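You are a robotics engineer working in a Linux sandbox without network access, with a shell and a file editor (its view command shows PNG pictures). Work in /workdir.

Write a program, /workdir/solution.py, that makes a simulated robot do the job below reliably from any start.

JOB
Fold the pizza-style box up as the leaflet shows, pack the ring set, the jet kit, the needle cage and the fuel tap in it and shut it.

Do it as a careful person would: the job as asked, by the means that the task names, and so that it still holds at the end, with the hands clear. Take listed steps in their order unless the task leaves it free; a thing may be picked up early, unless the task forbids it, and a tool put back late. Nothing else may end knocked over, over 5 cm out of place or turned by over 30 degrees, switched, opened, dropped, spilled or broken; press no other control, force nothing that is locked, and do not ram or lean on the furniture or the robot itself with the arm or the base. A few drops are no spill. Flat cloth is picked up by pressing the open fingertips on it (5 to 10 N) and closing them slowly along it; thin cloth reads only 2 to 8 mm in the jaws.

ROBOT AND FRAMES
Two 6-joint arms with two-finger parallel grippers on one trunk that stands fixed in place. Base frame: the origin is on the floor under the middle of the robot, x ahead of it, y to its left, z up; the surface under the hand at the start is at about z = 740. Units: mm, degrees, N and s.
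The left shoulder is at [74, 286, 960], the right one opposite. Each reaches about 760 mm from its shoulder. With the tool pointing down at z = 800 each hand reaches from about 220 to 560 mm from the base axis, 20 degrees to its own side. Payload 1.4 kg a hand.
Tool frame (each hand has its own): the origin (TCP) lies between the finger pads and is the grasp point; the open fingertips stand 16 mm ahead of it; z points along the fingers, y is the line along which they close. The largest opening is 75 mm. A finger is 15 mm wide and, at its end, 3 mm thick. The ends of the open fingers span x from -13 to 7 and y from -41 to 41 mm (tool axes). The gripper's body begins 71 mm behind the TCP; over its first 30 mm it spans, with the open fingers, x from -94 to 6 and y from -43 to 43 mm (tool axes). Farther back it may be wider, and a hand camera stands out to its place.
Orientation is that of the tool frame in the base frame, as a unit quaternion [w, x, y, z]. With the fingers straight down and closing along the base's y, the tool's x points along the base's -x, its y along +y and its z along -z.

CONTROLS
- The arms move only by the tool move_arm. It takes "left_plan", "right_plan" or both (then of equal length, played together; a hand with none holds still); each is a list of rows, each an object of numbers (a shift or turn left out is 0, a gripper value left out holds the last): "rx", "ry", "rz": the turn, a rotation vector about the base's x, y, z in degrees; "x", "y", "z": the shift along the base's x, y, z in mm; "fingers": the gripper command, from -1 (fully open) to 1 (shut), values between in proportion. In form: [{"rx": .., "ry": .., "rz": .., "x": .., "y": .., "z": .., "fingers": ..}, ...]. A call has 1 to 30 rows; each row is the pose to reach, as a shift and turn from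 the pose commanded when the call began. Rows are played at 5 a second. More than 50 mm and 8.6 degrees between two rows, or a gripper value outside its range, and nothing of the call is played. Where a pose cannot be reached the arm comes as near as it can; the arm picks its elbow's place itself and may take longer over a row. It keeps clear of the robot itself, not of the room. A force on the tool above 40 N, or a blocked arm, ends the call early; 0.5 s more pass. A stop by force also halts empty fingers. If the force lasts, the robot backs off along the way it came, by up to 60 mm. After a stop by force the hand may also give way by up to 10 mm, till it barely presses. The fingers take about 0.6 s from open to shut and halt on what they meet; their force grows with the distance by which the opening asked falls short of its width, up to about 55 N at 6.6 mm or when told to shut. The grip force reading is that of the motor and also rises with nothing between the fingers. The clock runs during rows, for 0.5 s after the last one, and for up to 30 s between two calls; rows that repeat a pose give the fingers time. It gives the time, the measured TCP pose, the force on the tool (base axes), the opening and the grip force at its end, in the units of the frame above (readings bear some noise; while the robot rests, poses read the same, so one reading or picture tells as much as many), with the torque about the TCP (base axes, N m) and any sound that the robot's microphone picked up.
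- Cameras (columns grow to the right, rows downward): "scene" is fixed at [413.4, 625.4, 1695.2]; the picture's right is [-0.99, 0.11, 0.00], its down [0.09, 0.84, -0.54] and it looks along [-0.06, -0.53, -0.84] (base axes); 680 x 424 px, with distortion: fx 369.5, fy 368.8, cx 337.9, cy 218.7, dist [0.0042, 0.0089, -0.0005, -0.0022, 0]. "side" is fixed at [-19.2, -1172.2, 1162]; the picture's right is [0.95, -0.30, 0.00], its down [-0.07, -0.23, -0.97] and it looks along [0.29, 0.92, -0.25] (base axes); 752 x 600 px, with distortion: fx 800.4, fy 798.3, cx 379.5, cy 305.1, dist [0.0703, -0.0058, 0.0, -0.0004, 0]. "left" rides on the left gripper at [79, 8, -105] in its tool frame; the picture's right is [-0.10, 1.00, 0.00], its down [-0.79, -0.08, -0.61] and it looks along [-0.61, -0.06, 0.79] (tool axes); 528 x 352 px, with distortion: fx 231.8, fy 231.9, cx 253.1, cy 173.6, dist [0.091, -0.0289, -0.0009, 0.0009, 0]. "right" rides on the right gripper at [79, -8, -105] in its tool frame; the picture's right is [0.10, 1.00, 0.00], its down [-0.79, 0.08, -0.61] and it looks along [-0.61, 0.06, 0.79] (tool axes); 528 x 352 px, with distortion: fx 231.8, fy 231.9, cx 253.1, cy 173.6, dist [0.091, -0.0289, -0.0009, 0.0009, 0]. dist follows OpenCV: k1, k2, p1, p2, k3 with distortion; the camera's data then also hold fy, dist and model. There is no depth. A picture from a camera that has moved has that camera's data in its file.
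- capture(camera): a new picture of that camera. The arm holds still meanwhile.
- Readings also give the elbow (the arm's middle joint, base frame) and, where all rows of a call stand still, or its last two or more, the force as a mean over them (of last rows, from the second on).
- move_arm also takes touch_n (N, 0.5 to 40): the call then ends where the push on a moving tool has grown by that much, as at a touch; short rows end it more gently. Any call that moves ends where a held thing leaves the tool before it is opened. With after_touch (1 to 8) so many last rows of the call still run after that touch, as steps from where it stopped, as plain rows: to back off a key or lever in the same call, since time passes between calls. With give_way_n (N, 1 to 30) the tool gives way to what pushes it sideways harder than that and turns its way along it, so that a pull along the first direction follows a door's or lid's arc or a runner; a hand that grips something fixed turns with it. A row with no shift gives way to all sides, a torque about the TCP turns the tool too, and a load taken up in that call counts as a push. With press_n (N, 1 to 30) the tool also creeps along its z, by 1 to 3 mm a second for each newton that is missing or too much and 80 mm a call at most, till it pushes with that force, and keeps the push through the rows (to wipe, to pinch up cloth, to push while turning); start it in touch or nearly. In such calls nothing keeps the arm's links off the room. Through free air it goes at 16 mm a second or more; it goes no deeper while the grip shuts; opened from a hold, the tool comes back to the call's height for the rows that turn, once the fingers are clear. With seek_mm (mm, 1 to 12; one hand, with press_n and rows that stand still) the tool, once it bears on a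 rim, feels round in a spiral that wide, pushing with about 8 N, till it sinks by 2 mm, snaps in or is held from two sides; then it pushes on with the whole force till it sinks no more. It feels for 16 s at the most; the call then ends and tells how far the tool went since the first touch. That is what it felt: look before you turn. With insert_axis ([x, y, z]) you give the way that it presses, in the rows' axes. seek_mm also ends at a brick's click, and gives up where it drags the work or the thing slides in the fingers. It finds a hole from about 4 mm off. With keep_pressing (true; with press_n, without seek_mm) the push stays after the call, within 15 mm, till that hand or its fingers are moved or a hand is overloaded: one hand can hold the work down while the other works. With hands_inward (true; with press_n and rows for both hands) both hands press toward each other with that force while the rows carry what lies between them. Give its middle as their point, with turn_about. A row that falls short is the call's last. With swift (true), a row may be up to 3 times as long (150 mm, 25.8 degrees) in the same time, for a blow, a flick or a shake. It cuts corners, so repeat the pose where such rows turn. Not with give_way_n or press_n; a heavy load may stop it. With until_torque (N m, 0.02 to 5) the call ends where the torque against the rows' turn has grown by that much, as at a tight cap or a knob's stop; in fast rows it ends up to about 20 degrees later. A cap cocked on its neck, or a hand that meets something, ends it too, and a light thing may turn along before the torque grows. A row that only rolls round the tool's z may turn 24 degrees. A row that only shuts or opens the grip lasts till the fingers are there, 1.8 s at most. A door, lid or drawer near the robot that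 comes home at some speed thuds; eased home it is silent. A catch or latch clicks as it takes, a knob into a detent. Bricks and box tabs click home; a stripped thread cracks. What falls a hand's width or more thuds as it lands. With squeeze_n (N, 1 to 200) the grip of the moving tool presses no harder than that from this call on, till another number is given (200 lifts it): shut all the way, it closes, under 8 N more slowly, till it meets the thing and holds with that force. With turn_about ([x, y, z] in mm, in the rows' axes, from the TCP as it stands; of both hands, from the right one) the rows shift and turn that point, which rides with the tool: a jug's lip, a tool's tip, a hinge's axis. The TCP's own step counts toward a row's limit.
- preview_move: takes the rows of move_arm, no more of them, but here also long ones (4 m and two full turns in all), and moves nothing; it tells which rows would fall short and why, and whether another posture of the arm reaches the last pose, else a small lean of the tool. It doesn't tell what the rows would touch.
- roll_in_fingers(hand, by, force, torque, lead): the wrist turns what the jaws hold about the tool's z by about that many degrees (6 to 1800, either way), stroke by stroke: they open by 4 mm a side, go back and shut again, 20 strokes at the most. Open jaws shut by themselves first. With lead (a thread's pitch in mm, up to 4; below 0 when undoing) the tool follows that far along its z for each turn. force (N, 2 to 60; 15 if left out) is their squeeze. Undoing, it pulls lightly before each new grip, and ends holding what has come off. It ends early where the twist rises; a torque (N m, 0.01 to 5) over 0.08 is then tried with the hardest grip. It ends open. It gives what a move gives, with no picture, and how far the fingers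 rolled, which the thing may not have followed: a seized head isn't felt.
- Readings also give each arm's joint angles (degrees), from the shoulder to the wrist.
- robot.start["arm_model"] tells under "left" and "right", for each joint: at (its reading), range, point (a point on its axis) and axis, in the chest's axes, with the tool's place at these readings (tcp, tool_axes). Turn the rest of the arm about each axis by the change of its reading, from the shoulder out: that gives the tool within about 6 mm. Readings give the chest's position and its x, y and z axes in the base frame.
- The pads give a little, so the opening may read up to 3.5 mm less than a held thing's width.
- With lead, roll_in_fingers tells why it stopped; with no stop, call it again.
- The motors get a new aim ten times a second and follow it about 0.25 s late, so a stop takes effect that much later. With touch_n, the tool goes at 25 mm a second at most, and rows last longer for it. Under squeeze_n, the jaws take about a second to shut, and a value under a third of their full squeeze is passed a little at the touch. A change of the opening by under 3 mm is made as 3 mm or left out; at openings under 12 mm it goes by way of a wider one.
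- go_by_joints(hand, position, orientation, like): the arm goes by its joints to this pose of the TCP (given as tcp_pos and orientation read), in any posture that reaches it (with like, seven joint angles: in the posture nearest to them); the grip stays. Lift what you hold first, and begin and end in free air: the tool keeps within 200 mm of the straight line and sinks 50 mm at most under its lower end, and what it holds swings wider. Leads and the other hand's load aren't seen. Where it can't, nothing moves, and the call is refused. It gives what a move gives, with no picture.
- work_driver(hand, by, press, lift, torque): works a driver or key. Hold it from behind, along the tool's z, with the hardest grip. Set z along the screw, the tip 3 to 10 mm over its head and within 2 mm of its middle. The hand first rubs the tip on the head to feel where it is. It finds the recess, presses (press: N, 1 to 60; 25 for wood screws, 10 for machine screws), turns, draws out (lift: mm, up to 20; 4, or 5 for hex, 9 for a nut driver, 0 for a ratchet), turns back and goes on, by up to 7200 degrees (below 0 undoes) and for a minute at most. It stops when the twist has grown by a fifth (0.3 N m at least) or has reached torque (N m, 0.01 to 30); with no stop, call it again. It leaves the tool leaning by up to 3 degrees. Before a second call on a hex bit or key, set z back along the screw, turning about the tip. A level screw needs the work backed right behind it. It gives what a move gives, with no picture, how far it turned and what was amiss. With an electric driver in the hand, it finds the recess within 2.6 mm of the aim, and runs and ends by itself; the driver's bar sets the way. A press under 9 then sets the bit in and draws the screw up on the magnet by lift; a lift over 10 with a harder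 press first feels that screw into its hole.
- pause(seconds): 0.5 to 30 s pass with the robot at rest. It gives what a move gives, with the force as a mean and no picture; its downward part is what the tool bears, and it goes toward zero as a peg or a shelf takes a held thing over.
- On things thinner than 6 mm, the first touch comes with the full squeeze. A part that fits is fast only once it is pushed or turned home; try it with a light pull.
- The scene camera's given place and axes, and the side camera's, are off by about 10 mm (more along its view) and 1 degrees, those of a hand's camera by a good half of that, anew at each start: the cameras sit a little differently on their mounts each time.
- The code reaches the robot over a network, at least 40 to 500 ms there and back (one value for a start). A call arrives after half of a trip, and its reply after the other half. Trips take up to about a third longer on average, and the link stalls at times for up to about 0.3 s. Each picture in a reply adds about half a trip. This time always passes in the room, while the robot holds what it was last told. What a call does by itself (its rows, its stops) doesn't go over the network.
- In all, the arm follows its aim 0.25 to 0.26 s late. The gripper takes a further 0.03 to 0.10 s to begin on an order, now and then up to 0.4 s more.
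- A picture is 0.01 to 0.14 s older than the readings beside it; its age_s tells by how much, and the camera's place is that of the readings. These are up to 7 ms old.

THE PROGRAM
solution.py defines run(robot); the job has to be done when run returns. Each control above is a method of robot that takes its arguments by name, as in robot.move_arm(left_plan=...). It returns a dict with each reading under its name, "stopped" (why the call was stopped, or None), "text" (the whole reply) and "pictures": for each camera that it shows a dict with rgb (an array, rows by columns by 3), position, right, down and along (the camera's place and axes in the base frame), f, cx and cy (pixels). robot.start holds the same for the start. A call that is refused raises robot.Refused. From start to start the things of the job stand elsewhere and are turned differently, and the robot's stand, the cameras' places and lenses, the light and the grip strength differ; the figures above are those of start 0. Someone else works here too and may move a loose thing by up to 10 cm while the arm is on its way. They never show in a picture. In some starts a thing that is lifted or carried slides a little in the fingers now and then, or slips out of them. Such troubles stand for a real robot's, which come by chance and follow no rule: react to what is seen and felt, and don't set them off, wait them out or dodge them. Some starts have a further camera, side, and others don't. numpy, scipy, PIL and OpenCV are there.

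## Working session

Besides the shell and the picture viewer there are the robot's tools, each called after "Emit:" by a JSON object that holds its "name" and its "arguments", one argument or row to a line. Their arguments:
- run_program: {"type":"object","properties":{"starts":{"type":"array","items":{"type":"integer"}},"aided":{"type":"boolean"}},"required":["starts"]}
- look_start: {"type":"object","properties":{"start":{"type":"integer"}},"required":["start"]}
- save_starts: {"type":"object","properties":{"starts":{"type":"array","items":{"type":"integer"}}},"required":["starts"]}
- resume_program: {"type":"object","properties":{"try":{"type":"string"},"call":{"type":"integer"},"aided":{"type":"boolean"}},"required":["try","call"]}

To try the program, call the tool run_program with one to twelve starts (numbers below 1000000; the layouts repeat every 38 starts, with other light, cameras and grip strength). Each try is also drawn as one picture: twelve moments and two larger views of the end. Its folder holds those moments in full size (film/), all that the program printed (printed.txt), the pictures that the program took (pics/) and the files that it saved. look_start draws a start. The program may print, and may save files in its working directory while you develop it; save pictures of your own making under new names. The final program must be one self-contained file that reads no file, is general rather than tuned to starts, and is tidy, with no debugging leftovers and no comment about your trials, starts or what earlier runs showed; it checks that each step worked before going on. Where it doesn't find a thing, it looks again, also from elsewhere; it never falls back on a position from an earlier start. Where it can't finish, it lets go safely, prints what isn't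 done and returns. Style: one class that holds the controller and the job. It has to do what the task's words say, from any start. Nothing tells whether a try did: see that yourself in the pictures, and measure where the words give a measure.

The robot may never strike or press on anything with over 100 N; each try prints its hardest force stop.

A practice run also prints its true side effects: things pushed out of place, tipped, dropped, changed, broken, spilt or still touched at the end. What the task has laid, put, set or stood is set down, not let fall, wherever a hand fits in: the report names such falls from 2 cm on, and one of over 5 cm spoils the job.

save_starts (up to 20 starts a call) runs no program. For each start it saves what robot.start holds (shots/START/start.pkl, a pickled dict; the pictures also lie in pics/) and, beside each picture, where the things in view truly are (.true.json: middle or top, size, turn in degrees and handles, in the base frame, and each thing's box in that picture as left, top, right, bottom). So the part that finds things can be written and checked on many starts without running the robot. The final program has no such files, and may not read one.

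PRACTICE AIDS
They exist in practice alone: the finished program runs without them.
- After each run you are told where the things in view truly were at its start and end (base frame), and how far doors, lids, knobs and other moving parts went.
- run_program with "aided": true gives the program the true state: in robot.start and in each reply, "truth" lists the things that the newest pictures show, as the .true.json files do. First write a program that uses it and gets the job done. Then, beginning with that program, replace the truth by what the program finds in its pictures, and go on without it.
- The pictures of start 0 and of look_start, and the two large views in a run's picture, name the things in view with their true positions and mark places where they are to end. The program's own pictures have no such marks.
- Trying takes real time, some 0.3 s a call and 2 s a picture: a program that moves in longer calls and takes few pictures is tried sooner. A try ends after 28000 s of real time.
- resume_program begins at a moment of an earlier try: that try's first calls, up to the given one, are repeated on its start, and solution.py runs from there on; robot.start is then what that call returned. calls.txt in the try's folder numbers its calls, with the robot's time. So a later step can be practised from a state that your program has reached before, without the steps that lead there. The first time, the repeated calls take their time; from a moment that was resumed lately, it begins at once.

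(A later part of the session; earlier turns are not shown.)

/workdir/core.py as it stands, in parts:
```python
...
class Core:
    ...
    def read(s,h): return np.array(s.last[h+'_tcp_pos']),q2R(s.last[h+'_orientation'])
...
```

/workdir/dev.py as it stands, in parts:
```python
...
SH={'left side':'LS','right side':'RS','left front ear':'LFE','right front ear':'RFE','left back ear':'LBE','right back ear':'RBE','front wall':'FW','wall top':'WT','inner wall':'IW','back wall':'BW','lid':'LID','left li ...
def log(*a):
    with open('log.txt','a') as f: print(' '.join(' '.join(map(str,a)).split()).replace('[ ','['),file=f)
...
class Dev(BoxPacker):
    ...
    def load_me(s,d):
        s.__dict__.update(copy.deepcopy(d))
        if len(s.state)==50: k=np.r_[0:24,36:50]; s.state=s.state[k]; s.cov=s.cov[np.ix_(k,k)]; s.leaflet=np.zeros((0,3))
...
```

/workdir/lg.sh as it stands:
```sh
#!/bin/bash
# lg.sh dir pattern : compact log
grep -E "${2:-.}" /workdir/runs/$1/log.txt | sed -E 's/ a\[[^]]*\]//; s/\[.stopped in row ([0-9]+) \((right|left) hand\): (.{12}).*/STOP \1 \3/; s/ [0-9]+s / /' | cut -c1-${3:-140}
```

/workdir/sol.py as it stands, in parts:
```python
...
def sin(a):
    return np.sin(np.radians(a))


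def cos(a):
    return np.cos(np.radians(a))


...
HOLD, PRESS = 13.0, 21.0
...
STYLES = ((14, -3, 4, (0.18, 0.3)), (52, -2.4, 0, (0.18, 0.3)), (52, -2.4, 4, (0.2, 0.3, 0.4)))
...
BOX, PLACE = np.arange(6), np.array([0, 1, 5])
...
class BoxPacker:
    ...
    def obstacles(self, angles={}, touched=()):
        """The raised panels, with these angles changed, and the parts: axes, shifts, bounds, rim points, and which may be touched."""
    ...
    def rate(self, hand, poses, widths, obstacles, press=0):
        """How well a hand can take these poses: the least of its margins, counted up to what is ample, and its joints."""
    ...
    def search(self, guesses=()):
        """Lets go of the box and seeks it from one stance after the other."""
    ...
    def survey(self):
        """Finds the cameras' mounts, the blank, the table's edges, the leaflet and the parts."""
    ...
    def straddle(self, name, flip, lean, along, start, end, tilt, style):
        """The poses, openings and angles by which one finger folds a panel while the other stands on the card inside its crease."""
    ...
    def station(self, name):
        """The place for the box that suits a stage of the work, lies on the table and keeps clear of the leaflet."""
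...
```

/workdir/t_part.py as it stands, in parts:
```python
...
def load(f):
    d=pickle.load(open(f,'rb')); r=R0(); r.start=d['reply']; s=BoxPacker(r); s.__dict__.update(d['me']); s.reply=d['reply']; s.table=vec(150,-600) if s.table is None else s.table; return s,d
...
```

```bash
cd /workdir; cat > ov.sh <<'E'
#!/bin/bash
for d in /workdir/runs/$1_*; do echo "${d##*start} $(grep -E '^(END|FAIL|CRASH)' $d/log.txt | tr '\n' ';' | cut -c1-120) L$(grep -c LOST $d/log.txt) GO$(grep -c '^GO' $d/log.txt) RO$(grep -c ' roll_over' $d/log.txt) SI$(grep -c '^sight' $d/log.txt) SH$(grep -c ' get_behind' $d/log.txt) $(grep 'MARK retire' $d/log.txt | grep -oE '(WT|BW|LID|FL)=[0-9]+' | tr '\n' ' ')"; done
E
chmod +x ov.sh; ./ov.sh 078; ./lg.sh 078_start54 "." 150 | awk '/MARK turn_back_ears/{p=1} p' | tail -42
```

```text
100 END ok; L0 GO19 RO17 SI17 SH2 WT=88 BW=87 LID=91 FL=88 
52 END ok; L0 GO21 RO13 SI16 SH2 WT=90 BW=87 LID=91 FL=88 
54 FAIL fold_wings reach the right lid wing;FAIL fold_wings reach the right lid wing;END FAIL fold_wings; L0 GO18 RO13 SI8 SH0 WT=90 FL=83 
55 END ok; L0 GO19 RO13 SI25 SH2 WT=90 BW=90 LID=92 FL=89 
57 FAIL turn_back_ears reach the left back ear;END ok; L6 GO20 RO19 SI16 SH2 WT=87 BW=90 LID=92 FL=89 
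59 END ok; L0 GO21 RO9 SI16 SH2 WT=89 BW=89 LID=92 FL=88 
60 END ok; L1 GO20 RO11 SI16 SH2 WT=88 BW=87 LID=90 FL=89 
61 END ok; L0 GO20 RO11 SI20 SH2 WT=90 BW=87 LID=90 FL=89 
63 END ok; L0 GO20 RO13 SI17 SH3 WT=90 BW=87 LID=90 FL=89 
64 END ok; L0 GO26 RO13 SI16 SH2 WT=90 BW=87 LID=90 FL=89 
65 END ok; L0 GO19 RO13 SI20 SH2 WT=90 BW=87 LID=90 FL=89 
94 END ok; L0 GO19 RO11 SI16 SH2 WT=88 BW=87 LID=91 FL=88 
273 look l 0.61 d [0. 1. -0.] |
GO lid flap style (52, -2.4, 0, (0.18, 0.3)) lean 0 from 23 to 67
choose reach the lid flap 14 20.4 left -1 0 0 40
274 fold_flat l:[0 259 24] e[-1 -5 -3] F[3 -5 24] w26/0 D63 | FL=151 ['head pan, tilt: [-11.5, 65.9]']
275 ease_off l:[-1 299 75] e[-2 2 -1] F[-8 -3 0] w75/0 D3 | FL=83 ['head pan, tilt: [-11.5, 65.9]']
276 look l 0.60 d [3. -2. -1.] |
GO lid flap style (52, -2.4, 4, (0.2, 0.3, 0.4)) lean 0 from 67 to 85
choose reach the left lid wing 26 17.3 left 1 0 0 40
277 travel l:[-100 237 34] e[-1 0 -1] F[1 1 2] w61/0 D4 | ['head pan, tilt: [-11.5, 65.9]']
278 look l 0.65 d [0. 1. 1.] |
279 fold_flat l:[-100 237 18] e[-3 0 0] F[-10 -4 21] w51/4 D23 | 382 98 -1 ['head pan, tilt: [-11.5, 65.9]']
280 fold_flat l:[-79 237 28] e[0 1 0] F[-1 0 1] w20/0 D0 | 384 97 -2 LW=22 ['head pan, tilt: [-11.5, 65.9]', 'stopped in row 11 (left hand): the held 
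281 ease_off l:[-89 237 49] e[-1 0 -2] F[4 1 -2] w75/0 D2 | ['head pan, tilt: [-11.5, 65.9]']
282 look l 0.64 d [0. 1. 0.] |
283 travel l:[-147 237 74] e[1 0 -1] F[4 -2 -2] w75/0 D6 | ['head pan, tilt: [-11.5, 65.9]']
284 look l 0.62 d [-1. -1. -0.] |
GO left lid wing style (14, -3, 4, (0.18, 0.3)) lean 0 from 0 to 24
choose reach the left lid wing 25 18.9 left 1 0 0 40
285 travel l:[-85 239 53] e[3 2 1] F[-6 0 1] w75/0 D9 | ['head pan, tilt: [-11.5, 65.9]']
286 look l 0.63 d [-2. -1. -0.] |
287 fold_flat l:[-89 234 19] e[-2 -3 -1] F[-4 1 19] w67/10 D45 | ['head pan, tilt: [-11.5, 65.9]']
288 fold_flat l:[-53 234 26] e[0 -3 0] F[-5 0 25] w28/0 D87 | LW=120 ['head pan, tilt: [-11.5, 65.9]']
289 ease_off l:[-67 236 73] e[1 -2 0] F[5 -1 -2] w75/0 D3 | LW=64 ['head pan, tilt: [-11.5, 65.9]']
290 look l 0.67 d [2. 1. 0.] |
GO left lid wing style (52, -2.4, 0, (0.18, 0.3)) lean 0 from 23 to 65
choose reach the left lid wing 26 20.1 left 1 0 0 40
291 fold_flat l:[-36 235 20] e[-1 -2 -3] F[4 -2 22] w18/0 D55 | LW=163 ['head pan, tilt: [-11.5, 65.9]']
292 ease_off l:[-66 237 77] e[1 0 1] F[5 0 -1] w75/0 D2 | LW=89 ['head pan, tilt: [-11.5, 65.9]']
293 look l 0.64 d [-2. 0. -1.] |
GO left lid wing style (52, -2.4, 4, (0.2, 0.3, 0.4)) lean 0 from 65 to 90
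FAIL fold_wings reach the right lid wing
294 travel l:[-137 105 259] e[-2 0 -1] F[-1 2 -3] w75/0 D9 | ['head pan, tilt: [-11.5, 65.9]']
295 travel r:[-132 -368 256] e[-2 -1 -5] F[-1 -2 -4] w32/0 D8 | ['head pan, tilt: [-11.5, 65.9]']
297 look l 0.74 d [-2. 3. -1.] |
297 look r 0.71 d [6. 6. 1.] |
297 look l 0.75 d [3. -6. -1.] |
297 look r 0.68 d [7. 4. 1.] boxerr [-0. -5. -1.] |
FAIL fold_wings reach the right lid wing
END FAIL fold_wings
298 travel l:[-99 298 188] e[-4 -2 -2] F[4 3 2] w75/0 D7 | ['head pan, tilt: [-11.5, 65.9]']
299 travel r:[-62 -496 195] e[-3 3 4] F[0 0 3] w32/0 D12 | ['head pan, tilt: [-11.5, 65.9]']
MARK retire call 299 17:28:33 [384. 97. -2.] LS=89 RS=89 LFE=90 RFE=90 LBE=90 RBE=87 FW=89 WT=90 IW=89 LW=89 FL=83
```

View /workdir/runs/078_start55/film.png

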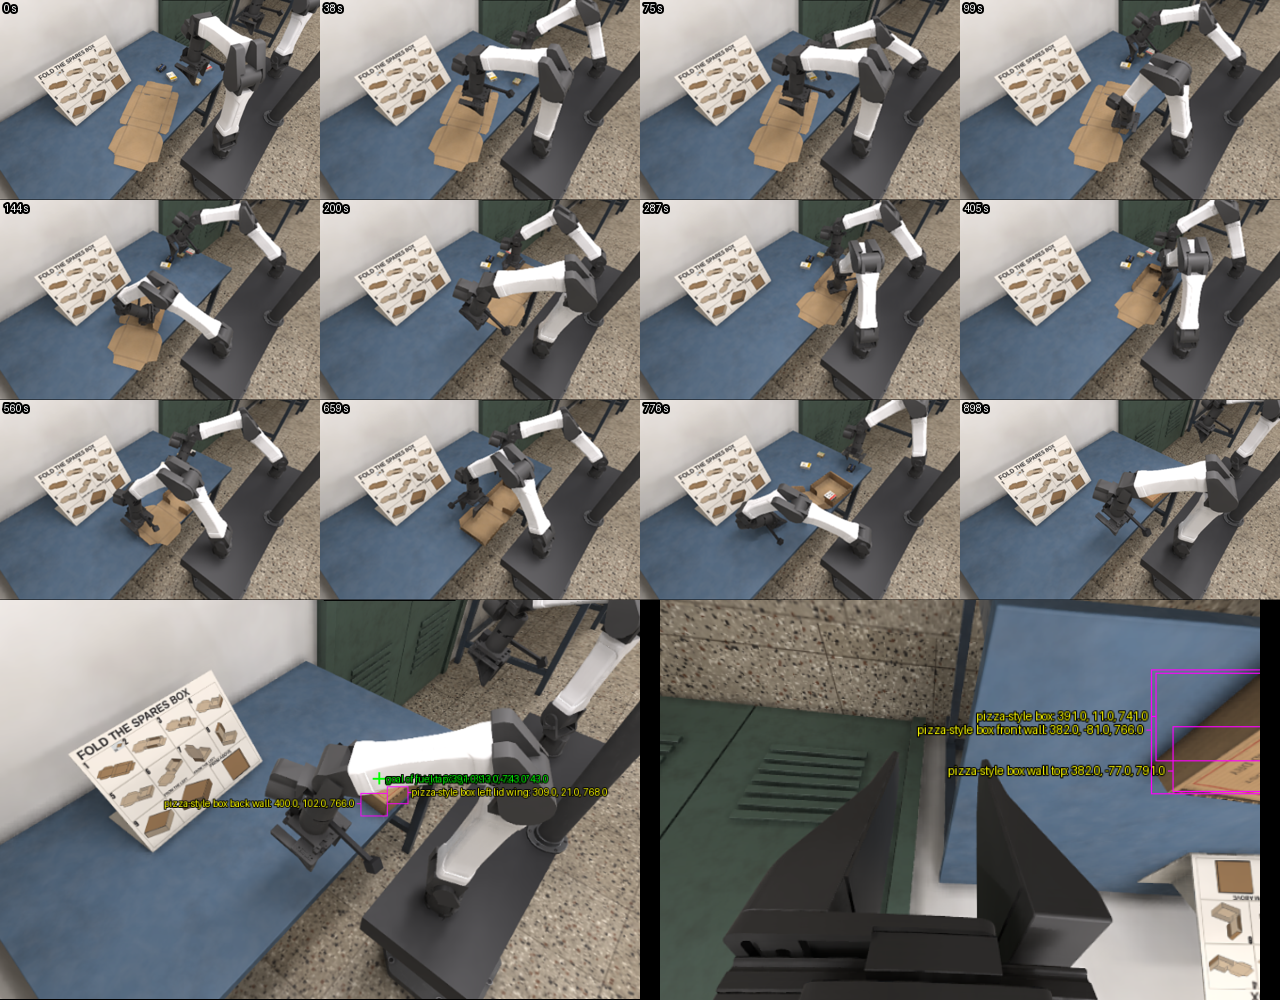

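```bash
cd /workdir; python3 - <<'E'
import cv2,numpy as np,glob,pickle
ims=[]
for n in (55,57,63,65):
    f=sorted(glob.glob(f'runs/078_start{n}/look*.pkl'))[-1]; d=pickle.load(open(f,'rb')); ims.append(d['pic']['rgb'][...,::-1])
cv2.imwrite('v/m.png',np.vstack([np.hstack(ims[:2]),np.hstack(ims[2:])]))
E
cat x.py | head -30; ./lg.sh 078_start57 "." 150 | grep -B3 -A1 -E "LOST|FAIL" | cut -c1-150 | head -70
```

```text
# experiment harness: picks the restore point by the robot's clock
import sys; sys.path.insert(0,'/workdir')
from dev import *
import traceback,glob
def boot(robot,points,cls=Dev):
    s=cls(robot); t=robot.start['t']
    def when(f):
        d=pickle.load(open('/workdir/runs/'+f+'.pkl','rb')); return (d['reply'] if isinstance(d,dict) else d[3])['t']
    f=min(points,key=lambda f:abs(when(f)-t)); log('FROM',f,t,when(f))
    (s.relook if 'look' in f else s.restore)(f); return s,f
def guard(fn):
    try: fn(); log('END ok')
    except Unfinished as e: log('END FAIL',e)
    except Exception: log('END CRASH',traceback.format_exc())
161 travel l:[43 23 34] e[-4 3 -3] F[0 -1 1] w0/38 D10 |
162 hold_down l:[43 23 14] e[-4 3 -6] F[0 -2 17] w0/37 D76 |
163 travel r:[-2 -234 33] e[-3 3 1] F[-6 3 3] w0/38 D12 |
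164 look r 0.32 LOST d [0. 0. 0.] WT~6(-0) IW~22(31) |
165 let_go l:[52 16 65] e[5 -4 5] F[0 0 -2] w0/37 D12 |
--
170 travel l:[1 18 26] e[0 -2 -9] F[-2 2 2] w0/37 D7 |
171 hold_down l:[3 16 21] e[3 -4 1] F[2 -3 23] w0/37 D66 |
172 travel r:[0 -237 32] e[0 -1 -1] F[-6 3 3] w0/39 D8 |
173 look r 0.42 LOST d [0. 0. 0.] WT~6(-0) IW~22(31) |
174 let_go l:[3 18 54] e[3 -2 -5] F[0 1 -3] w0/38 D22 |
--
179 travel l:[0 20 30] e[-1 0 -5] F[0 1 2] w0/37 D9 |
180 hold_down l:[1 18 21] e[0 -1 1] F[-3 3 20] w0/37 D66 |
181 travel r:[1 -240 31] e[0 -4 -2] F[-6 3 2] w0/39 D8 |
182 look r 0.40 LOST d [0. 0. 0.] boxerr [-1. -5. -1.] WT~7(-0) IW~22(31) |
183 let_go l:[5 16 57] e[4 -4 -2] F[1 1 -2] w0/37 D18 |
--
188 travel l:[-1 21 29] e[-2 1 -6] F[1 1 2] w0/37 D8 |
189 hold_down l:[3 18 20] e[2 -2 1] F[4 -3 22] w0/37 D65 |
190 travel r:[0 -241 32] e[0 -5 -1] F[-7 4 3] w0/39 D8 |
191 look r 0.43 LOST d [0. 0. 0.] WT~7(-0) IW~22(31) |
192 let_go l:[4 17 55] e[4 -3 -5] F[1 0 -2] w0/37 D21 |
--
197 travel l:[-1 20 32] e[-2 0 -3] F[0 0 2] w0/38 D10 |
198 hold_down l:[2 16 20] e[2 -4 1] F[4 -3 21] w0/37 D65 |
199 travel r:[-2 -236 31] e[-3 0 -1] F[-7 3 2] w0/38 D10 |
200 look r 0.38 LOST d [0. 0. 0.] WT~8(-0) IW~21(31) |
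201 let_go l:[4 18 55] e[3 -2 -4] F[0 0 -3] w0/37 D20 |
--
305 turn_ear l:[48 78 47] e[-2 -1 -4] F[-12 2 -1] w2/29 D2 | 392 93 0 t1 RS=89 RBE=104
306 turn_ear l:[51 80 104] e[2 2 2] F[0 1 -2] w26/0 D13 | t1 RBE=88
307 look l 0.72 d [1. -0. 2.] boxerr [-13. -1. -0.] | t1
FAIL turn_back_ears reach the left back ear
308 let_go r:[-86 -53 58] e[2 -1 0] F[-1 -1 -3] w2/28 D17 | 388 91 -2
--
387 fold_flat l:[72 234 15] e[-4 -3 -4] F[5 0 17] w65/0 D50 | RW=56
388 fold_flat l:[35 234 18] e[0 1 0] F[0 1 4] w6/6 D0 | RW=168 STOP 13 the arm was 
389 ease_off l:[62 234 62] e[-5 -4 -10] F[-8 -1 1] w75/0 D4 | 390 73 -3 RW=85
390 look l 0.43 LOST d [0. 0. 0.] boxerr [-11. 6. -1.] RW~67(85) |
391 travel l:[-147 126 260] e[-4 3 1] F[5 0 3] w75/0 D7 |
```

View /workdir/v/m.png

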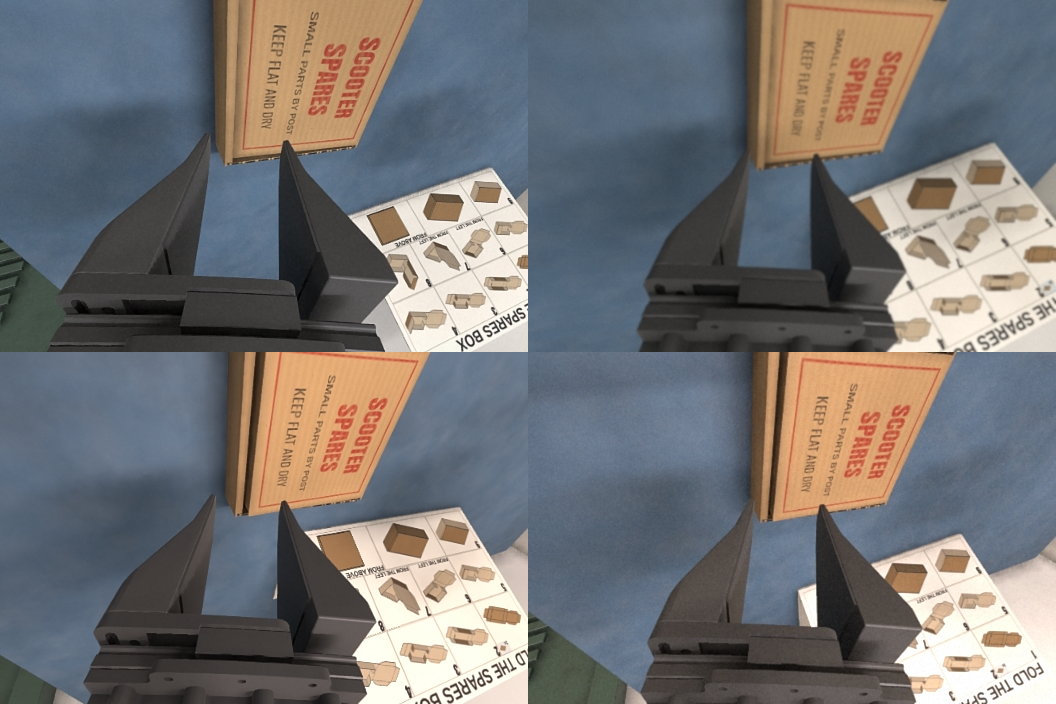

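```bash
cd /workdir; for n in 55 57 63 65 52; do echo == $n; ./lg.sh 078_start$n " (tuck_flap|shut|lower_lid) " 140 | sed "s/\['head.*//" | tail -11; done; grep -n "back wall\|\"lid\"" src/a_model.py
```

```text
== 55
413 lower_lid r:[-1 -115 80] e[-1 2 3] F[-5 -4 1] w0/42 D7 |
414 tuck_flap r:[1 -85 78] e[1 4 2] F[-6 -6 1] w0/42 D15 | FL=91
415 tuck_flap r:[0 -76 80] e[1 8 5] F[-6 -6 0] w0/42 D14 | FL=104
416 tuck_flap l:[2 71 62] e[2 2 -1] F[-3 3 12] w75/0 D43 | BW=86 LID=81 FL=116
417 tuck_flap r:[1 -127 104] e[1 0 4] F[5 2 -1] w0/42 D5 | 391 11 -6 LBE=90 BW=88 LID=94 FL=88
418 tuck_flap l:[1 70 50] e[1 3 -5] F[-5 3 11] w75/0 D36 | BW=90 LID=92 FL=90
419 tuck_flap r:[-3 -74 97] e[-3 2 2] F[-7 -4 0] w0/42 D7 |
420 tuck_flap r:[-1 -81 60] e[-1 -5 -8] F[2 2 17] w0/42 D62 |
421 tuck_flap r:[2 -135 133] e[2 0 4] F[5 3 1] w0/43 D7 | LW=88
422 shut l:[-2 205 187] e[-2 1 2] F[-1 0 -3] w75/0 D12 | FL=89
MARK shut call 424 17:33:15 [391. 11. -6.] LS=90 RS=90 LFE=90 RFE=90 LBE=90 RBE=90 FW=89 WT=90 IW=89 BW=90 LID=92 LW=88 RW=88 FL=89
== 57
476 lower_lid r:[1 -114 80] e[1 3 3] F[-6 -3 0] w0/36 D6 |
477 tuck_flap r:[1 -85 77] e[1 4 0] F[-5 -5 1] w0/36 D16 | FL=91
478 tuck_flap r:[1 -76 78] e[1 8 2] F[-6 -6 -2] w0/36 D17 | LID=63 FL=102
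479 tuck_flap l:[-1 70 63] e[-1 1 0] F[-3 4 11] w75/2 D42 | BW=87 LID=81 FL=117
480 tuck_flap r:[4 -128 102] e[4 -1 2] F[5 3 -1] w0/36 D8 | LID=94 FL=88
481 tuck_flap l:[-1 70 51] e[-1 2 -4] F[-4 4 12] w75/1 D35 | BW=90 LID=92 FL=91
482 tuck_flap r:[-1 -75 97] e[-1 1 1] F[-6 -5 0] w0/36 D5 |
483 tuck_flap r:[-2 -80 59] e[-2 -4 -9] F[2 3 18] w0/36 D64 |
484 tuck_flap r:[4 -136 131] e[4 0 3] F[5 3 0] w0/36 D9 | RW=88
485 shut l:[-2 203 188] e[-2 -1 3] F[-1 -1 -4] w74/0 D12 | FL=89
MARK shut call 487 17:37:53 [381. 16. -8.] LS=90 RS=90 LFE=90 RFE=90 LBE=91 RBE=90 FW=89 WT=87 IW=92 BW=90 LID=92 LW=88 RW=88 FL=89
== 63
392 lower_lid r:[1 -115 77] e[1 2 0] F[-6 -2 1] w0/44 D3 |
393 tuck_flap r:[4 -81 81] e[4 8 4] F[-7 -5 2] w0/43 D9 | 381 1 -8 ring[356 47 752 -8 0] jet [423 35 753 -99 0] need[415 -39 753 -98 0] fuel
394 tuck_flap r:[5 -75 81] e[7 11 7] F[-3 -6 2] w0/44 D12 | 381 3 -7 LID=81 FL=112
395 tuck_flap l:[-1 73 59] e[-1 4 -4] F[-4 2 12] w75/0 D40 | LID=86 FL=113
396 tuck_flap r:[4 -127 100] e[4 0 0] F[6 2 -2] w0/44 D9 | 380 9 -7 ring[355 54 752 -8 0] jet [422 42 753 -98 0] need[415 -32 753 -97 0] fue
397 tuck_flap l:[-3 75 50] e[-3 7 -5] F[-5 5 11] w75/0 D35 | BW=90 LID=92 FL=99
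398 tuck_flap r:[0 -72 96] e[0 4 0] F[-6 -3 1] w0/44 D5 |
399 tuck_flap r:[3 -76 59] e[3 -1 -9] F[1 2 15] w0/43 D58 |
400 tuck_flap r:[2 -135 129] e[2 0 1] F[4 2 -1] w0/44 D9 |
401 shut l:[0 208 185] e[0 4 0] F[-2 -1 -3] w75/0 D14 | 381 7 -8 BW=87 LID=90 FL=89
MARK shut call 403 17:33:15 [381. 7. -8.] LS=90 RS=90 LFE=90 RFE=90 LBE=90 RBE=90 FW=89 WT=90 IW=89 BW=87 LID=90 LW=88 RW=88 FL=89
== 65
409 lower_lid r:[-1 -115 78] e[-1 2 1] F[-5 -4 0] w0/40 D4 |
410 tuck_flap r:[-2 -82 77] e[-2 7 0] F[-5 -4 1] w0/40 D15 | FL=96
411 tuck_flap r:[1 -76 80] e[0 9 3] F[-5 -6 0] w0/39 D13 | FL=105
412 tuck_flap l:[0 73 62] e[0 4 -1] F[-3 3 11] w75/0 D42 | LBE=89 BW=86 LID=80 FL=117
413 tuck_flap r:[0 -128 103] e[0 -1 3] F[4 3 -1] w0/39 D4 | 367 -2 -8 ring[350 55 752 -98 0] need[399 -42 753 -97 0] RBE=91 BW=89 LID=94 FL=
414 tuck_flap l:[-2 74 50] e[-2 7 -5] F[-5 4 11] w75/0 D34 | LBE=92 BW=91 LID=92 FL=90
415 tuck_flap r:[-4 -73 94] e[-4 2 -1] F[-7 -4 1] w0/40 D5 |
416 tuck_flap r:[0 -81 61] e[0 -6 -8] F[-1 1 18] w0/39 D53 |
417 tuck_flap r:[0 -136 132] e[0 -1 4] F[3 2 -1] w0/39 D5 |
418 shut l:[-2 210 186] e[-2 6 1] F[2 0 -3] w75/0 D14 |
MARK shut call 420 17:34:22 [367. -2. -8.] LS=90 RS=90 LFE=90 RFE=90 LBE=92 RBE=91 FW=89 WT=90 IW=90 BW=87 LID=90 LW=88 RW=88 FL=89
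== 52
385 lower_lid r:[1 -116 77] e[1 1 1] F[-6 -3 1] w0/45 D4 |
386 tuck_flap r:[-1 -85 76] e[-1 4 -1] F[-7 -5 1] w0/44 D16 | FL=92
387 tuck_flap r:[1 -76 78] e[1 7 1] F[-7 -5 -1] w0/44 D15 | FL=105
388 tuck_flap l:[1 71 63] e[1 2 0] F[-5 3 12] w75/0 D41 | BW=86 LID=82 FL=116
389 tuck_flap r:[4 -127 102] e[4 0 2] F[5 2 -1] w0/45 D8 | LBE=91 BW=89 LID=94 FL=88
390 tuck_flap l:[-1 71 51] e[-1 4 -3] F[-7 5 12] w75/0 D34 | BW=90 LID=92 FL=90
391 tuck_flap r:[-1 -72 95] e[-1 3 0] F[-7 -4 0] w0/45 D5 |
392 tuck_flap r:[-1 -81 60] e[-1 -6 -9] F[0 1 17] w0/44 D59 |
393 tuck_flap r:[3 -137 131] e[3 -2 2] F[5 3 -1] w0/45 D8 | LW=88
394 shut l:[0 205 185] e[0 1 0] F[-2 0 -4] w75/0 D13 |
MARK shut call 396 17:32:01 [377. 15. -6.] LS=89 RS=90 LFE=90 RFE=90 LBE=91 RBE=90 FW=89 WT=90 IW=89 BW=87 LID=91 LW=88 RW=89 FL=88
194:    "back wall": ("floor", (0, 91.6), (1, 0), symmetric([(88, 91.6), (88, 140.5)])),
195:    "lid": ("back wall", (0, 140.5), (1, 0), symmetric([(81.5, 140.5), (81.5, 311.5)])),
196:    "left lid wing": ("lid", (-81.5, 238), (0, 1), mirrored(WING)),
197:    "right lid wing": ("lid", (81.5, 238), (0, -1), WING),
198:    "lid flap": ("lid", (0, 311.5), (1, 0), symmetric([(78.5, 311.5), (66, 352.5)])),
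```

```bash
cd /workdir; ./lg.sh 078_start57 "." 150 | awk '/MARK turn_front_ears/{p=1} /^172 /{p=0} p' | sed "s/\['head.*//"; ./lg.sh 078_start57 "^(20[5-9]|21[0-2]) " 150; python3 - <<'E'
import cv2,numpy as np,glob
fs=[f'runs/078_start57/look{n}.jpg' for n in (164,191)]+['runs/077_start51/look135.jpg']
import re
L=open('runs/078_start57/log.txt').read()
n=re.search(r'\n(20[5-9]|21\d) look r',L[L.index('\n205 '):])
fs.append('runs/078_start57/look209.jpg')
ims=[cv2.imread(f) for f in fs]
cv2.imwrite('v/m.png',np.vstack([np.hstack(ims[:2]),np.hstack(ims[2:])]))
E
for d in runs/07[78]_*; do grep -B1 -m1 " raise_front" $d/log.txt | head -1 | cut -c1-80; done
```

```text
MARK turn_front_ears call 143 17:18:03 [376. -55. 11.] LS=76 RS=74 LFE=75 RFE=74
choose reach the wall top 3 13.7 right 1 -20 0 40
144 let_go l:[55 107 64] e[5 -4 4] F[-1 0 -4] w0/37 D10 |
145 travel l:[14 456 192] e[1 -1 2] F[4 1 2] w0/37 D7 |
146 travel r:[0 -164 34] e[0 -1 -1] F[1 2 3] w72/0 D7 |
147 look r 0.72 d [-3. 3. 2.] |
148 fold_flat r:[-5 -161 16] e[-5 1 -3] F[1 -7 22] w63/7 D74 | 377 -58 11
149 fold_flat r:[-5 -140 29] e[-5 0 -8] F[1 -8 21] w47/13 D78 | 376 -52 11 WT=5 IW=45
150 ease_off r:[-2 -160 49] e[-2 -1 0] F[5 1 -3] w75/0 D7 | WT=0 IW=20
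151 look r 0.65 d [3. -4. -1.] IW~14(20) |
152 travel r:[0 -251 73] e[-1 -2 0] F[1 0 4] w75/0 D9 |
153 look r 0.53 d [-1. -2. 1.] IW~11(20) |
GO wall top style (14, -3, 4, (0.18, 0.3)) lean -20 from 0 to 13
choose reach the wall top 3 16.5 right 1 -20 0 40
154 travel r:[-3 -160 41] e[-3 1 -3] F[1 0 3] w75/0 D5 |
155 look r 0.61 d [1. 2. -1.] IW~11(20) |
156 fold_flat r:[-8 -157 16] e[-8 2 -5] F[0 0 21] w67/11 D71 |
157 fold_flat r:[-7 -139 27] e[-7 -2 -10] F[2 -3 19] w41/7 D67 | 373 -44 10 IW=61
158 ease_off r:[-2 -161 53] e[-2 -3 0] F[6 0 -2] w75/0 D8 | IW=31
159 look r 0.70 d [2. -7. 0.] WT~6(-0) IW~22(31) |
GO wall top style (52, -2.4, 0, (0.18, 0.3)) lean -20 from 14 to 28
choose reach the front wall with both hands 24 34.0 [1 0 0] 49
160 travel r:[-128 -344 194] e[2 -5 4] F[4 -1 2] w75/0 D11 |
161 travel l:[43 23 34] e[-4 3 -3] F[0 -1 1] w0/38 D10 |
162 hold_down l:[43 23 14] e[-4 3 -6] F[0 -2 17] w0/37 D76 |
163 travel r:[-2 -234 33] e[-3 3 1] F[-6 3 3] w0/38 D12 |
164 look r 0.32 LOST d [0. 0. 0.] WT~6(-0) IW~22(31) |
165 let_go l:[52 16 65] e[5 -4 5] F[0 0 -2] w0/37 D12 |
166 travel l:[-88 274 261] e[0 1 7] F[3 -3 2] w0/38 D7 |
167 travel r:[-165 -191 267] e[-4 -2 3] F[4 -1 2] w0/39 D3 |
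169 look l 0.71 d [11. -4. 4.] WT~6(-0) IW~23(31) |
169 look r 0.55 d [4. -1. -4.] WT~6(-0) IW~22(31) |
169 look l 0.71 d [-2. 2. 6.] boxerr [-11. 1. -1.] WT~7(-0) IW~23(31) |
169 look r 0.54 d [0. 6. -3.] boxerr [-13. -8. -1.] WT~7(-0) IW~23(31) |
choose reach the front wall with both hands 26 35.4 [1 0 0] 49
170 travel l:[1 18 26] e[0 -2 -9] F[-2 2 2] w0/37 D7 |
171 hold_down l:[3 16 21] e[3 -4 1] F[2 -3 23] w0/37 D66 |
205 look l 0.74 d [0. -0. 0.] WT~8(-0) IW~22(31) |
205 look r 0.54 d [4. -0. -0.] boxerr [-8. -1. -0.] WT~8(-0) IW~21(31) |
205 look l 0.74 d [1. -0. 0.] boxerr [-6. -0. -0.] WT~8(-0) IW~22(31) |
205 look r 0.54 d [-0. 1. 0.] WT~8(-0) IW~21(31) |
206 travel l:[-1 20 34] e[-1 0 -2] F[0 0 3] w0/37 D12 |
207 hold_down l:[2 15 21] e[2 -5 2] F[-2 2 19] w0/37 D66 |
208 travel r:[2 -239 31] e[2 -4 -1] F[-6 4 1] w0/38 D7 |
209 look r 0.44 d [-3. -12. 9.] boxerr [-9. 8. -0.] WT~8(-0) IW~20(31) |
210 raise_front r:[-1 -214 16] e[-2 2 -1] F[1 0 3] w0/40 D8 |
211 raise_front r:[-1 -168 22] e[-3 -5 3] F[4 -5 -4] w0/39 D18 | FW=6 WT=5 IW=44
212 raise_front r:[4 -145 39] e[1 -9 0] F[6 -9 -2] w0/39 D30 | 372 -37 11 FW=34 WT=3 IW=31
159 look r 0.58 d [4. -2. 1.] boxerr [5. 15. 2.] WT~6(1) IW~30(36) |
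126 look r 0.65 d [-1. -4. 0.] WT~10(2) IW~14(22) |
179 look r 0.51 d [-1. -8. -1.] boxerr [-1. 7. 0.] WT~5(-0) IW~23(31) |
158 look r 0.46 d [0. -6. 4.] boxerr [-1. 8. -0.] WT~7(2) IW~21(26) |
146 look r 0.60 d [1. -3. 1.] boxerr [20. -5. -1.] WT~6(1) IW~31(37) |
144 look r 0.59 d [-5. -9. -2.] boxerr [6. 14. 1.] WT~8(2) IW~24(35) |
150 look r 0.65 d [-1. -6. -0.] boxerr [0. 7. 0.] WT~6(1) IW~27(36) |
157 look r 0.70 d [6. -3. 6.] boxerr [-5. -13. -1.] IW~20(24) |
158 look r 0.63 d [5. -5. 5.] boxerr [-11. 10. -2.] WT~12(1) IW~14(28) |
129 look r 0.69 d [-6. -7. -1.] boxerr [-2. 16. 2.] LFE~94(74) WT~5(-0) IW~24(31
140 look r 0.44 d [-6. -7. -1.] boxerr [5. 15. 2.] LFE~100(74) WT~7(1) IW~29(38)
147 look r 0.66 d [1. -3. 1.] boxerr [-4. 5. 1.] WT~7(1) IW~28(35) |
141 look r 0.67 d [-1. -2. -2.] boxerr [-11. -4. -1.] WT~6(1) IW~24(30) |
134 look r 0.71 d [1. -6. 1.] boxerr [6. 2. -0.] WT~6(0) IW~24(32) |
152 look r 0.49 d [-2. -7. 0.] boxerr [-1. 2. -2.] WT~9(3) IW~19(26) |
163 look r 0.71 d [-1. -6. -2.] boxerr [4. -5. -1.] WT~7(3) IW~23(28) |
209 look r 0.44 d [-3. -12. 9.] boxerr [-9. 8. -0.] WT~8(-0) IW~20(31) |
150 look r 0.49 d [3. -3. 4.] WT~7(0) IW~22(31) |
152 look r 0.67 d [-2. -5. 0.] WT~6(1) IW~27(33) |
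150 look r 0.72 d [1. -4. 3.] IW~26(30) |
153 look r 0.69 d [-0. -5. -1.] boxerr [8. 10. 1.] WT~7(2) IW~23(27) |
175 look r 0.55 d [-2. -6. -2.] boxerr [2. 5. 2.] WT~5(1) IW~27(35) |
149 look r 0.70 d [0. -5. 1.] boxerr [7. 17. 2.] WT~5(1) IW~28(33) |
152 look r 0.50 d [1. -3. -0.] WT~6(1) IW~27(34) |
```

View /workdir/v/m.png

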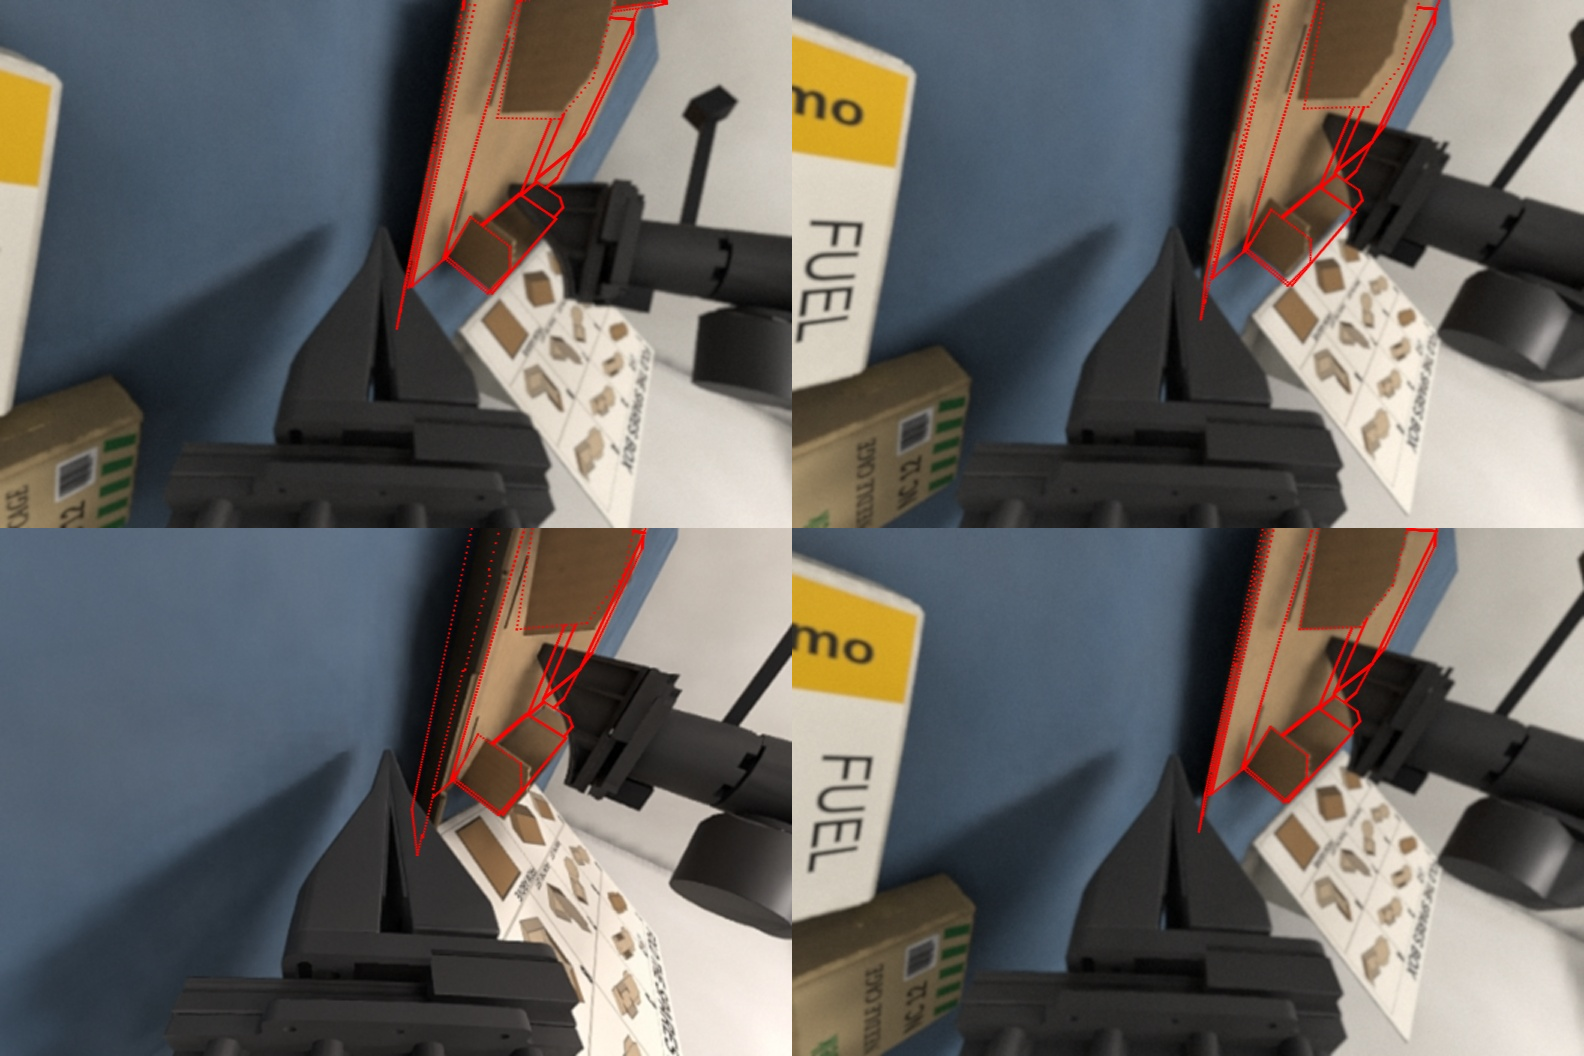

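```bash
cd /workdir; for d in runs/078_*; do grep -B1 -m1 " roll_over" $d/log.txt | head -1 | cut -c1-30; done | tr '\n' ';'; cat > t_reach.py <<'E'
from dev import *
import sys
class R0:
    class Refused(Exception): pass
    start=pickle.load(open('/workdir/shots/0/start.pkl','rb'))
def load(f):
    d=pickle.load(open('/workdir/runs/'+f+'.pkl','rb')); s=Dev(R0()); s.load_me(d['me']); s.reply=d['reply']; return s,d
if __name__=='__main__':
    import os; os.chdir('/tmp')
    s,d=load('078_start54/look293'); print(s.state[PLACE],s.table,s.leaflet[s.leaflet[:,2]==740][:,:2].T, s.station('back'))
    name='right lid wing'; moved=[name]; ob=[s.obstacles({name:0},moved)]; here=s.state[PLACE].copy()
    for sh in [(0,0,0),(-15,0,0),(-30,0,0),(0,0,5),(0,0,10),(-15,0,5),(0,-60,0),(0,-100,0)]:
        s.state[PLACE]=here+sh; out=[]
        for hand,flip,lean,along in product(['left'],(-1,1),(-20,-10,0,10,20,35),(-30,0,30)):
            poses,widths,angles=s.straddle(name,flip,lean,along,0,165,26,STYLES[0]); picks=0,len(poses)//2,-1
            out.append(s.rate(hand,[poses[i] for i in picks],[widths[i] for i in picks],ob,PRESS)[0])
        print(sh,np.sort(out)[::-1][:6],(np.array(out)>0).sum())
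E
python3 t_reach.py; ./lg.sh 078_start57 "^(29[0-9]|30[0-9]|31[0-9]|32[0-2]) |choose" 130 | awk '/^296/{p=1} /^322/{p=0} p' | sed "s/\['head.*//"; sed -n '/def balls/,/^def [a-z_]*(.*/p' src/a_model.py
```

```text
156 look r 0.57 d [-21. -0. 2.;149 look r 0.65 d [-20. -4. 2.;167 look r 0.61 d [-17. -1. 2.;178 look r 0.69 d [-22. 3. 1.];224 look r 0.46 d [-19. -3. 1.;165 look r 0.58 d [-22. 3. 1.];167 look r 0.64 d [-16. 1. 1.];165 look r 0.64 d [-23. -2. 2.;168 look r 0.55 d [-24. 6. 2.];190 look r 0.62 d [-25. 1. 2.];164 look r 0.69 d [-23. 2. 3.];167 look r 0.59 d [-18. -8. 4.;[383.1  98.   -2.5] [ 185. -485.] [[ 855.  860.  860.  595.  540.  535.  530.  530.  530.  530.  530.  525.  525.  525.  520.  520.  520.  515.  515.  510.  510.  510.  505.  520.  535.  545.  530.  550.  585.  600.  615.  630.
   655.  865.  895.]
 [-480. -460. -440.    0.   20.   40.   60.   80.  100.  120.  140.  160.  180.  200.  220.  240.  260.  280.  300.  320.  340.  360.  380.  400.  420.  440.  460.  480.  500.  520.  540.  560.
   580.  600.  620.]] [390.   93.5  -4.9]
(0, 0, 0) [False False False False False False] 0
(-15, 0, 0) [False False False False False False] 0
(-30, 0, 0) [10.6  9.7  9.4  9.2  7.4  6.2] 24
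(0, 0, 5) [False False False False False False] 0
(0, 0, 10) [12. 12. 12. 12. 12. 12.] 26
(-15, 0, 5) [10.5 10.3 10.3 10.1  9.5  9.5] 26
(0, -60, 0) [False False False False False False] 0
(0, -100, 0) [False False False False False False] 0
296 turn_ear l:[48 71 41] e[-42 20 -9] F[2 6 1] w8/34 D53 | 379 105 8 RS=90 RBE=146
297 turn_ear l:[52 80 48] e[2 -2 -3] F[-12 2 0] w2/27 D5 | 394 93 -1 t1 RBE=100 WT=88 IW=91
298 turn_ear l:[53 81 106] e[1 1 4] F[-1 1 -3] w26/0 D12 | t1 RBE=84
299 look l 0.73 d [-4. 0. -2.] boxerr [-15. -0. -0.] | t1
choose reach the right back ear 1 31.2 (-1, 12, np.float64(188.0)) 45
300 travel l:[50 92 84] e[1 0 -1] F[1 1 4] w34/0 D12 | t2
301 look l 0.68 d [1. 0. -1.] boxerr [-16. -1. 0.] | t2
302 turn_ear l:[51 93 50] e[1 1 -1] F[0 -1 3] w34/0 D12 | t2
304 turn_ear l:[56 67 40] e[-37 16 -10] F[4 5 1] w9/33 D48 | 384 102 6 RS=91 RBE=152
305 turn_ear l:[48 78 47] e[-2 -1 -4] F[-12 2 -1] w2/29 D2 | 392 93 0 t1 RS=89 RBE=104
306 turn_ear l:[51 80 104] e[2 2 2] F[0 1 -2] w26/0 D13 | t1 RBE=88
307 look l 0.72 d [1. -0. 2.] boxerr [-13. -1. -0.] | t1
308 let_go r:[-86 -53 58] e[2 -1 0] F[-1 -1 -3] w2/28 D17 | 388 91 -2
310 let_go r:[-80 -45 105] e[7 7 6] F[-1 -1 -3] w32/0 D8 |
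311 travel l:[-140 118 260] e[-2 2 4] F[4 -1 3] w26/0 D5 |
312 travel r:[-143 -357 264] e[-1 -3 1] F[-1 0 -3] w32/0 D7 |
314 look l 0.68 d [-1. -1. 4.] boxerr [-8. -5. -1.] |
314 look r 0.60 d [3. -3. 2.] boxerr [-7. -2. -1.] |
314 look l 0.69 d [-8. 8. 4.] boxerr [-8. -5. -1.] |
314 look r 0.59 d [0. -3. 2.] boxerr [-7. -2. -1.] |
choose reach the left back ear 2 15.3 (-1, -24, np.float64(176.0)) 43 right side
315 travel r:[83 -59 87] e[-4 -1 -4] F[-7 -6 0] w32/0 D11 |
316 look r 0.57 d [-9. -1. -5.] |
317 take_wall r:[86 -59 56] e[-2 -1 0] F[-8 -7 1] w32/0 D9 |
319 hold_wall r:[87 -58 54] e[-1 -1 -2] F[5 4 11] w2/30 D56 |
320 travel l:[-86 125 84] e[1 -1 -1] F[0 1 2] w34/0 D6 |
321 look l 0.69 d [5. -0. 1.] |
def balls(hand, q):
    """Centres and radii of balls that cover the hand and the forearm."""
    p, R, joints, _ = forward(hand, q)
    return np.vstack([BALLS[:, :3] @ R.T + p, np.linspace(joints[3], joints[2], 6)]), np.r_[BALLS[:, 3], [40] * 6]


def gap_between(a, b):
```

```bash
cd /workdir; python3 - <<'E'
import pickle,glob,numpy as np,cv2
from dev import *
for f in sorted(glob.glob('runs/07[78]_*/survey.pkl')):
    d,n,T,r=pickle.load(open(f,'rb')); L=T.get('leaflet')
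    if not L: continue
    P=d['leaflet']; foot=P[P[:,2]==740][:,:2]; a=np.radians(L['yaw']); u=np.array([np.cos(a),np.sin(a)]); nrm=np.array([-np.sin(a),np.cos(a)])
    rel=foot-L['centre'][:2]; m=abs(rel@u)<170
    print(f.split('/')[1],L['centre'],L['yaw'],L.get('size'),'foot normal dist',np.percentile(rel[m]@nrm,(0,50,100)).round() if m.any() else None,m.sum())
E
```

```text
077_start106 [763.0, 197.0, 873.0] -89.0 [420.0, 193.0, 265.0] foot normal dist [-101.  -98.  -91.] 17
077_start43 [683.0, 141.0, 873.0] -91.0 [420.0, 193.0, 265.0] foot normal dist [-96. -94. -90.] 17
077_start51 [631.0, 23.0, 873.0] -101.0 [420.0, 193.0, 265.0] foot normal dist [-96. -93. -87.] 17
078_start100 [706.0, 129.0, 873.0] -109.0 [420.0, 193.0, 265.0] foot normal dist [-93. -87. -80.] 16
078_start54 [610.0, 239.0, 873.0] -85.0 [420.0, 193.0, 265.0] foot normal dist [-94. -90. -76.] 17
078_start61 [739.0, 219.0, 873.0] -92.0 [420.0, 193.0, 265.0] foot normal dist [-100.  -93.  -83.] 17
078_start64 [663.0, 119.0, 873.0] -101.0 [420.0, 193.0, 265.0] foot normal dist [-95. -93. -89.] 17
```

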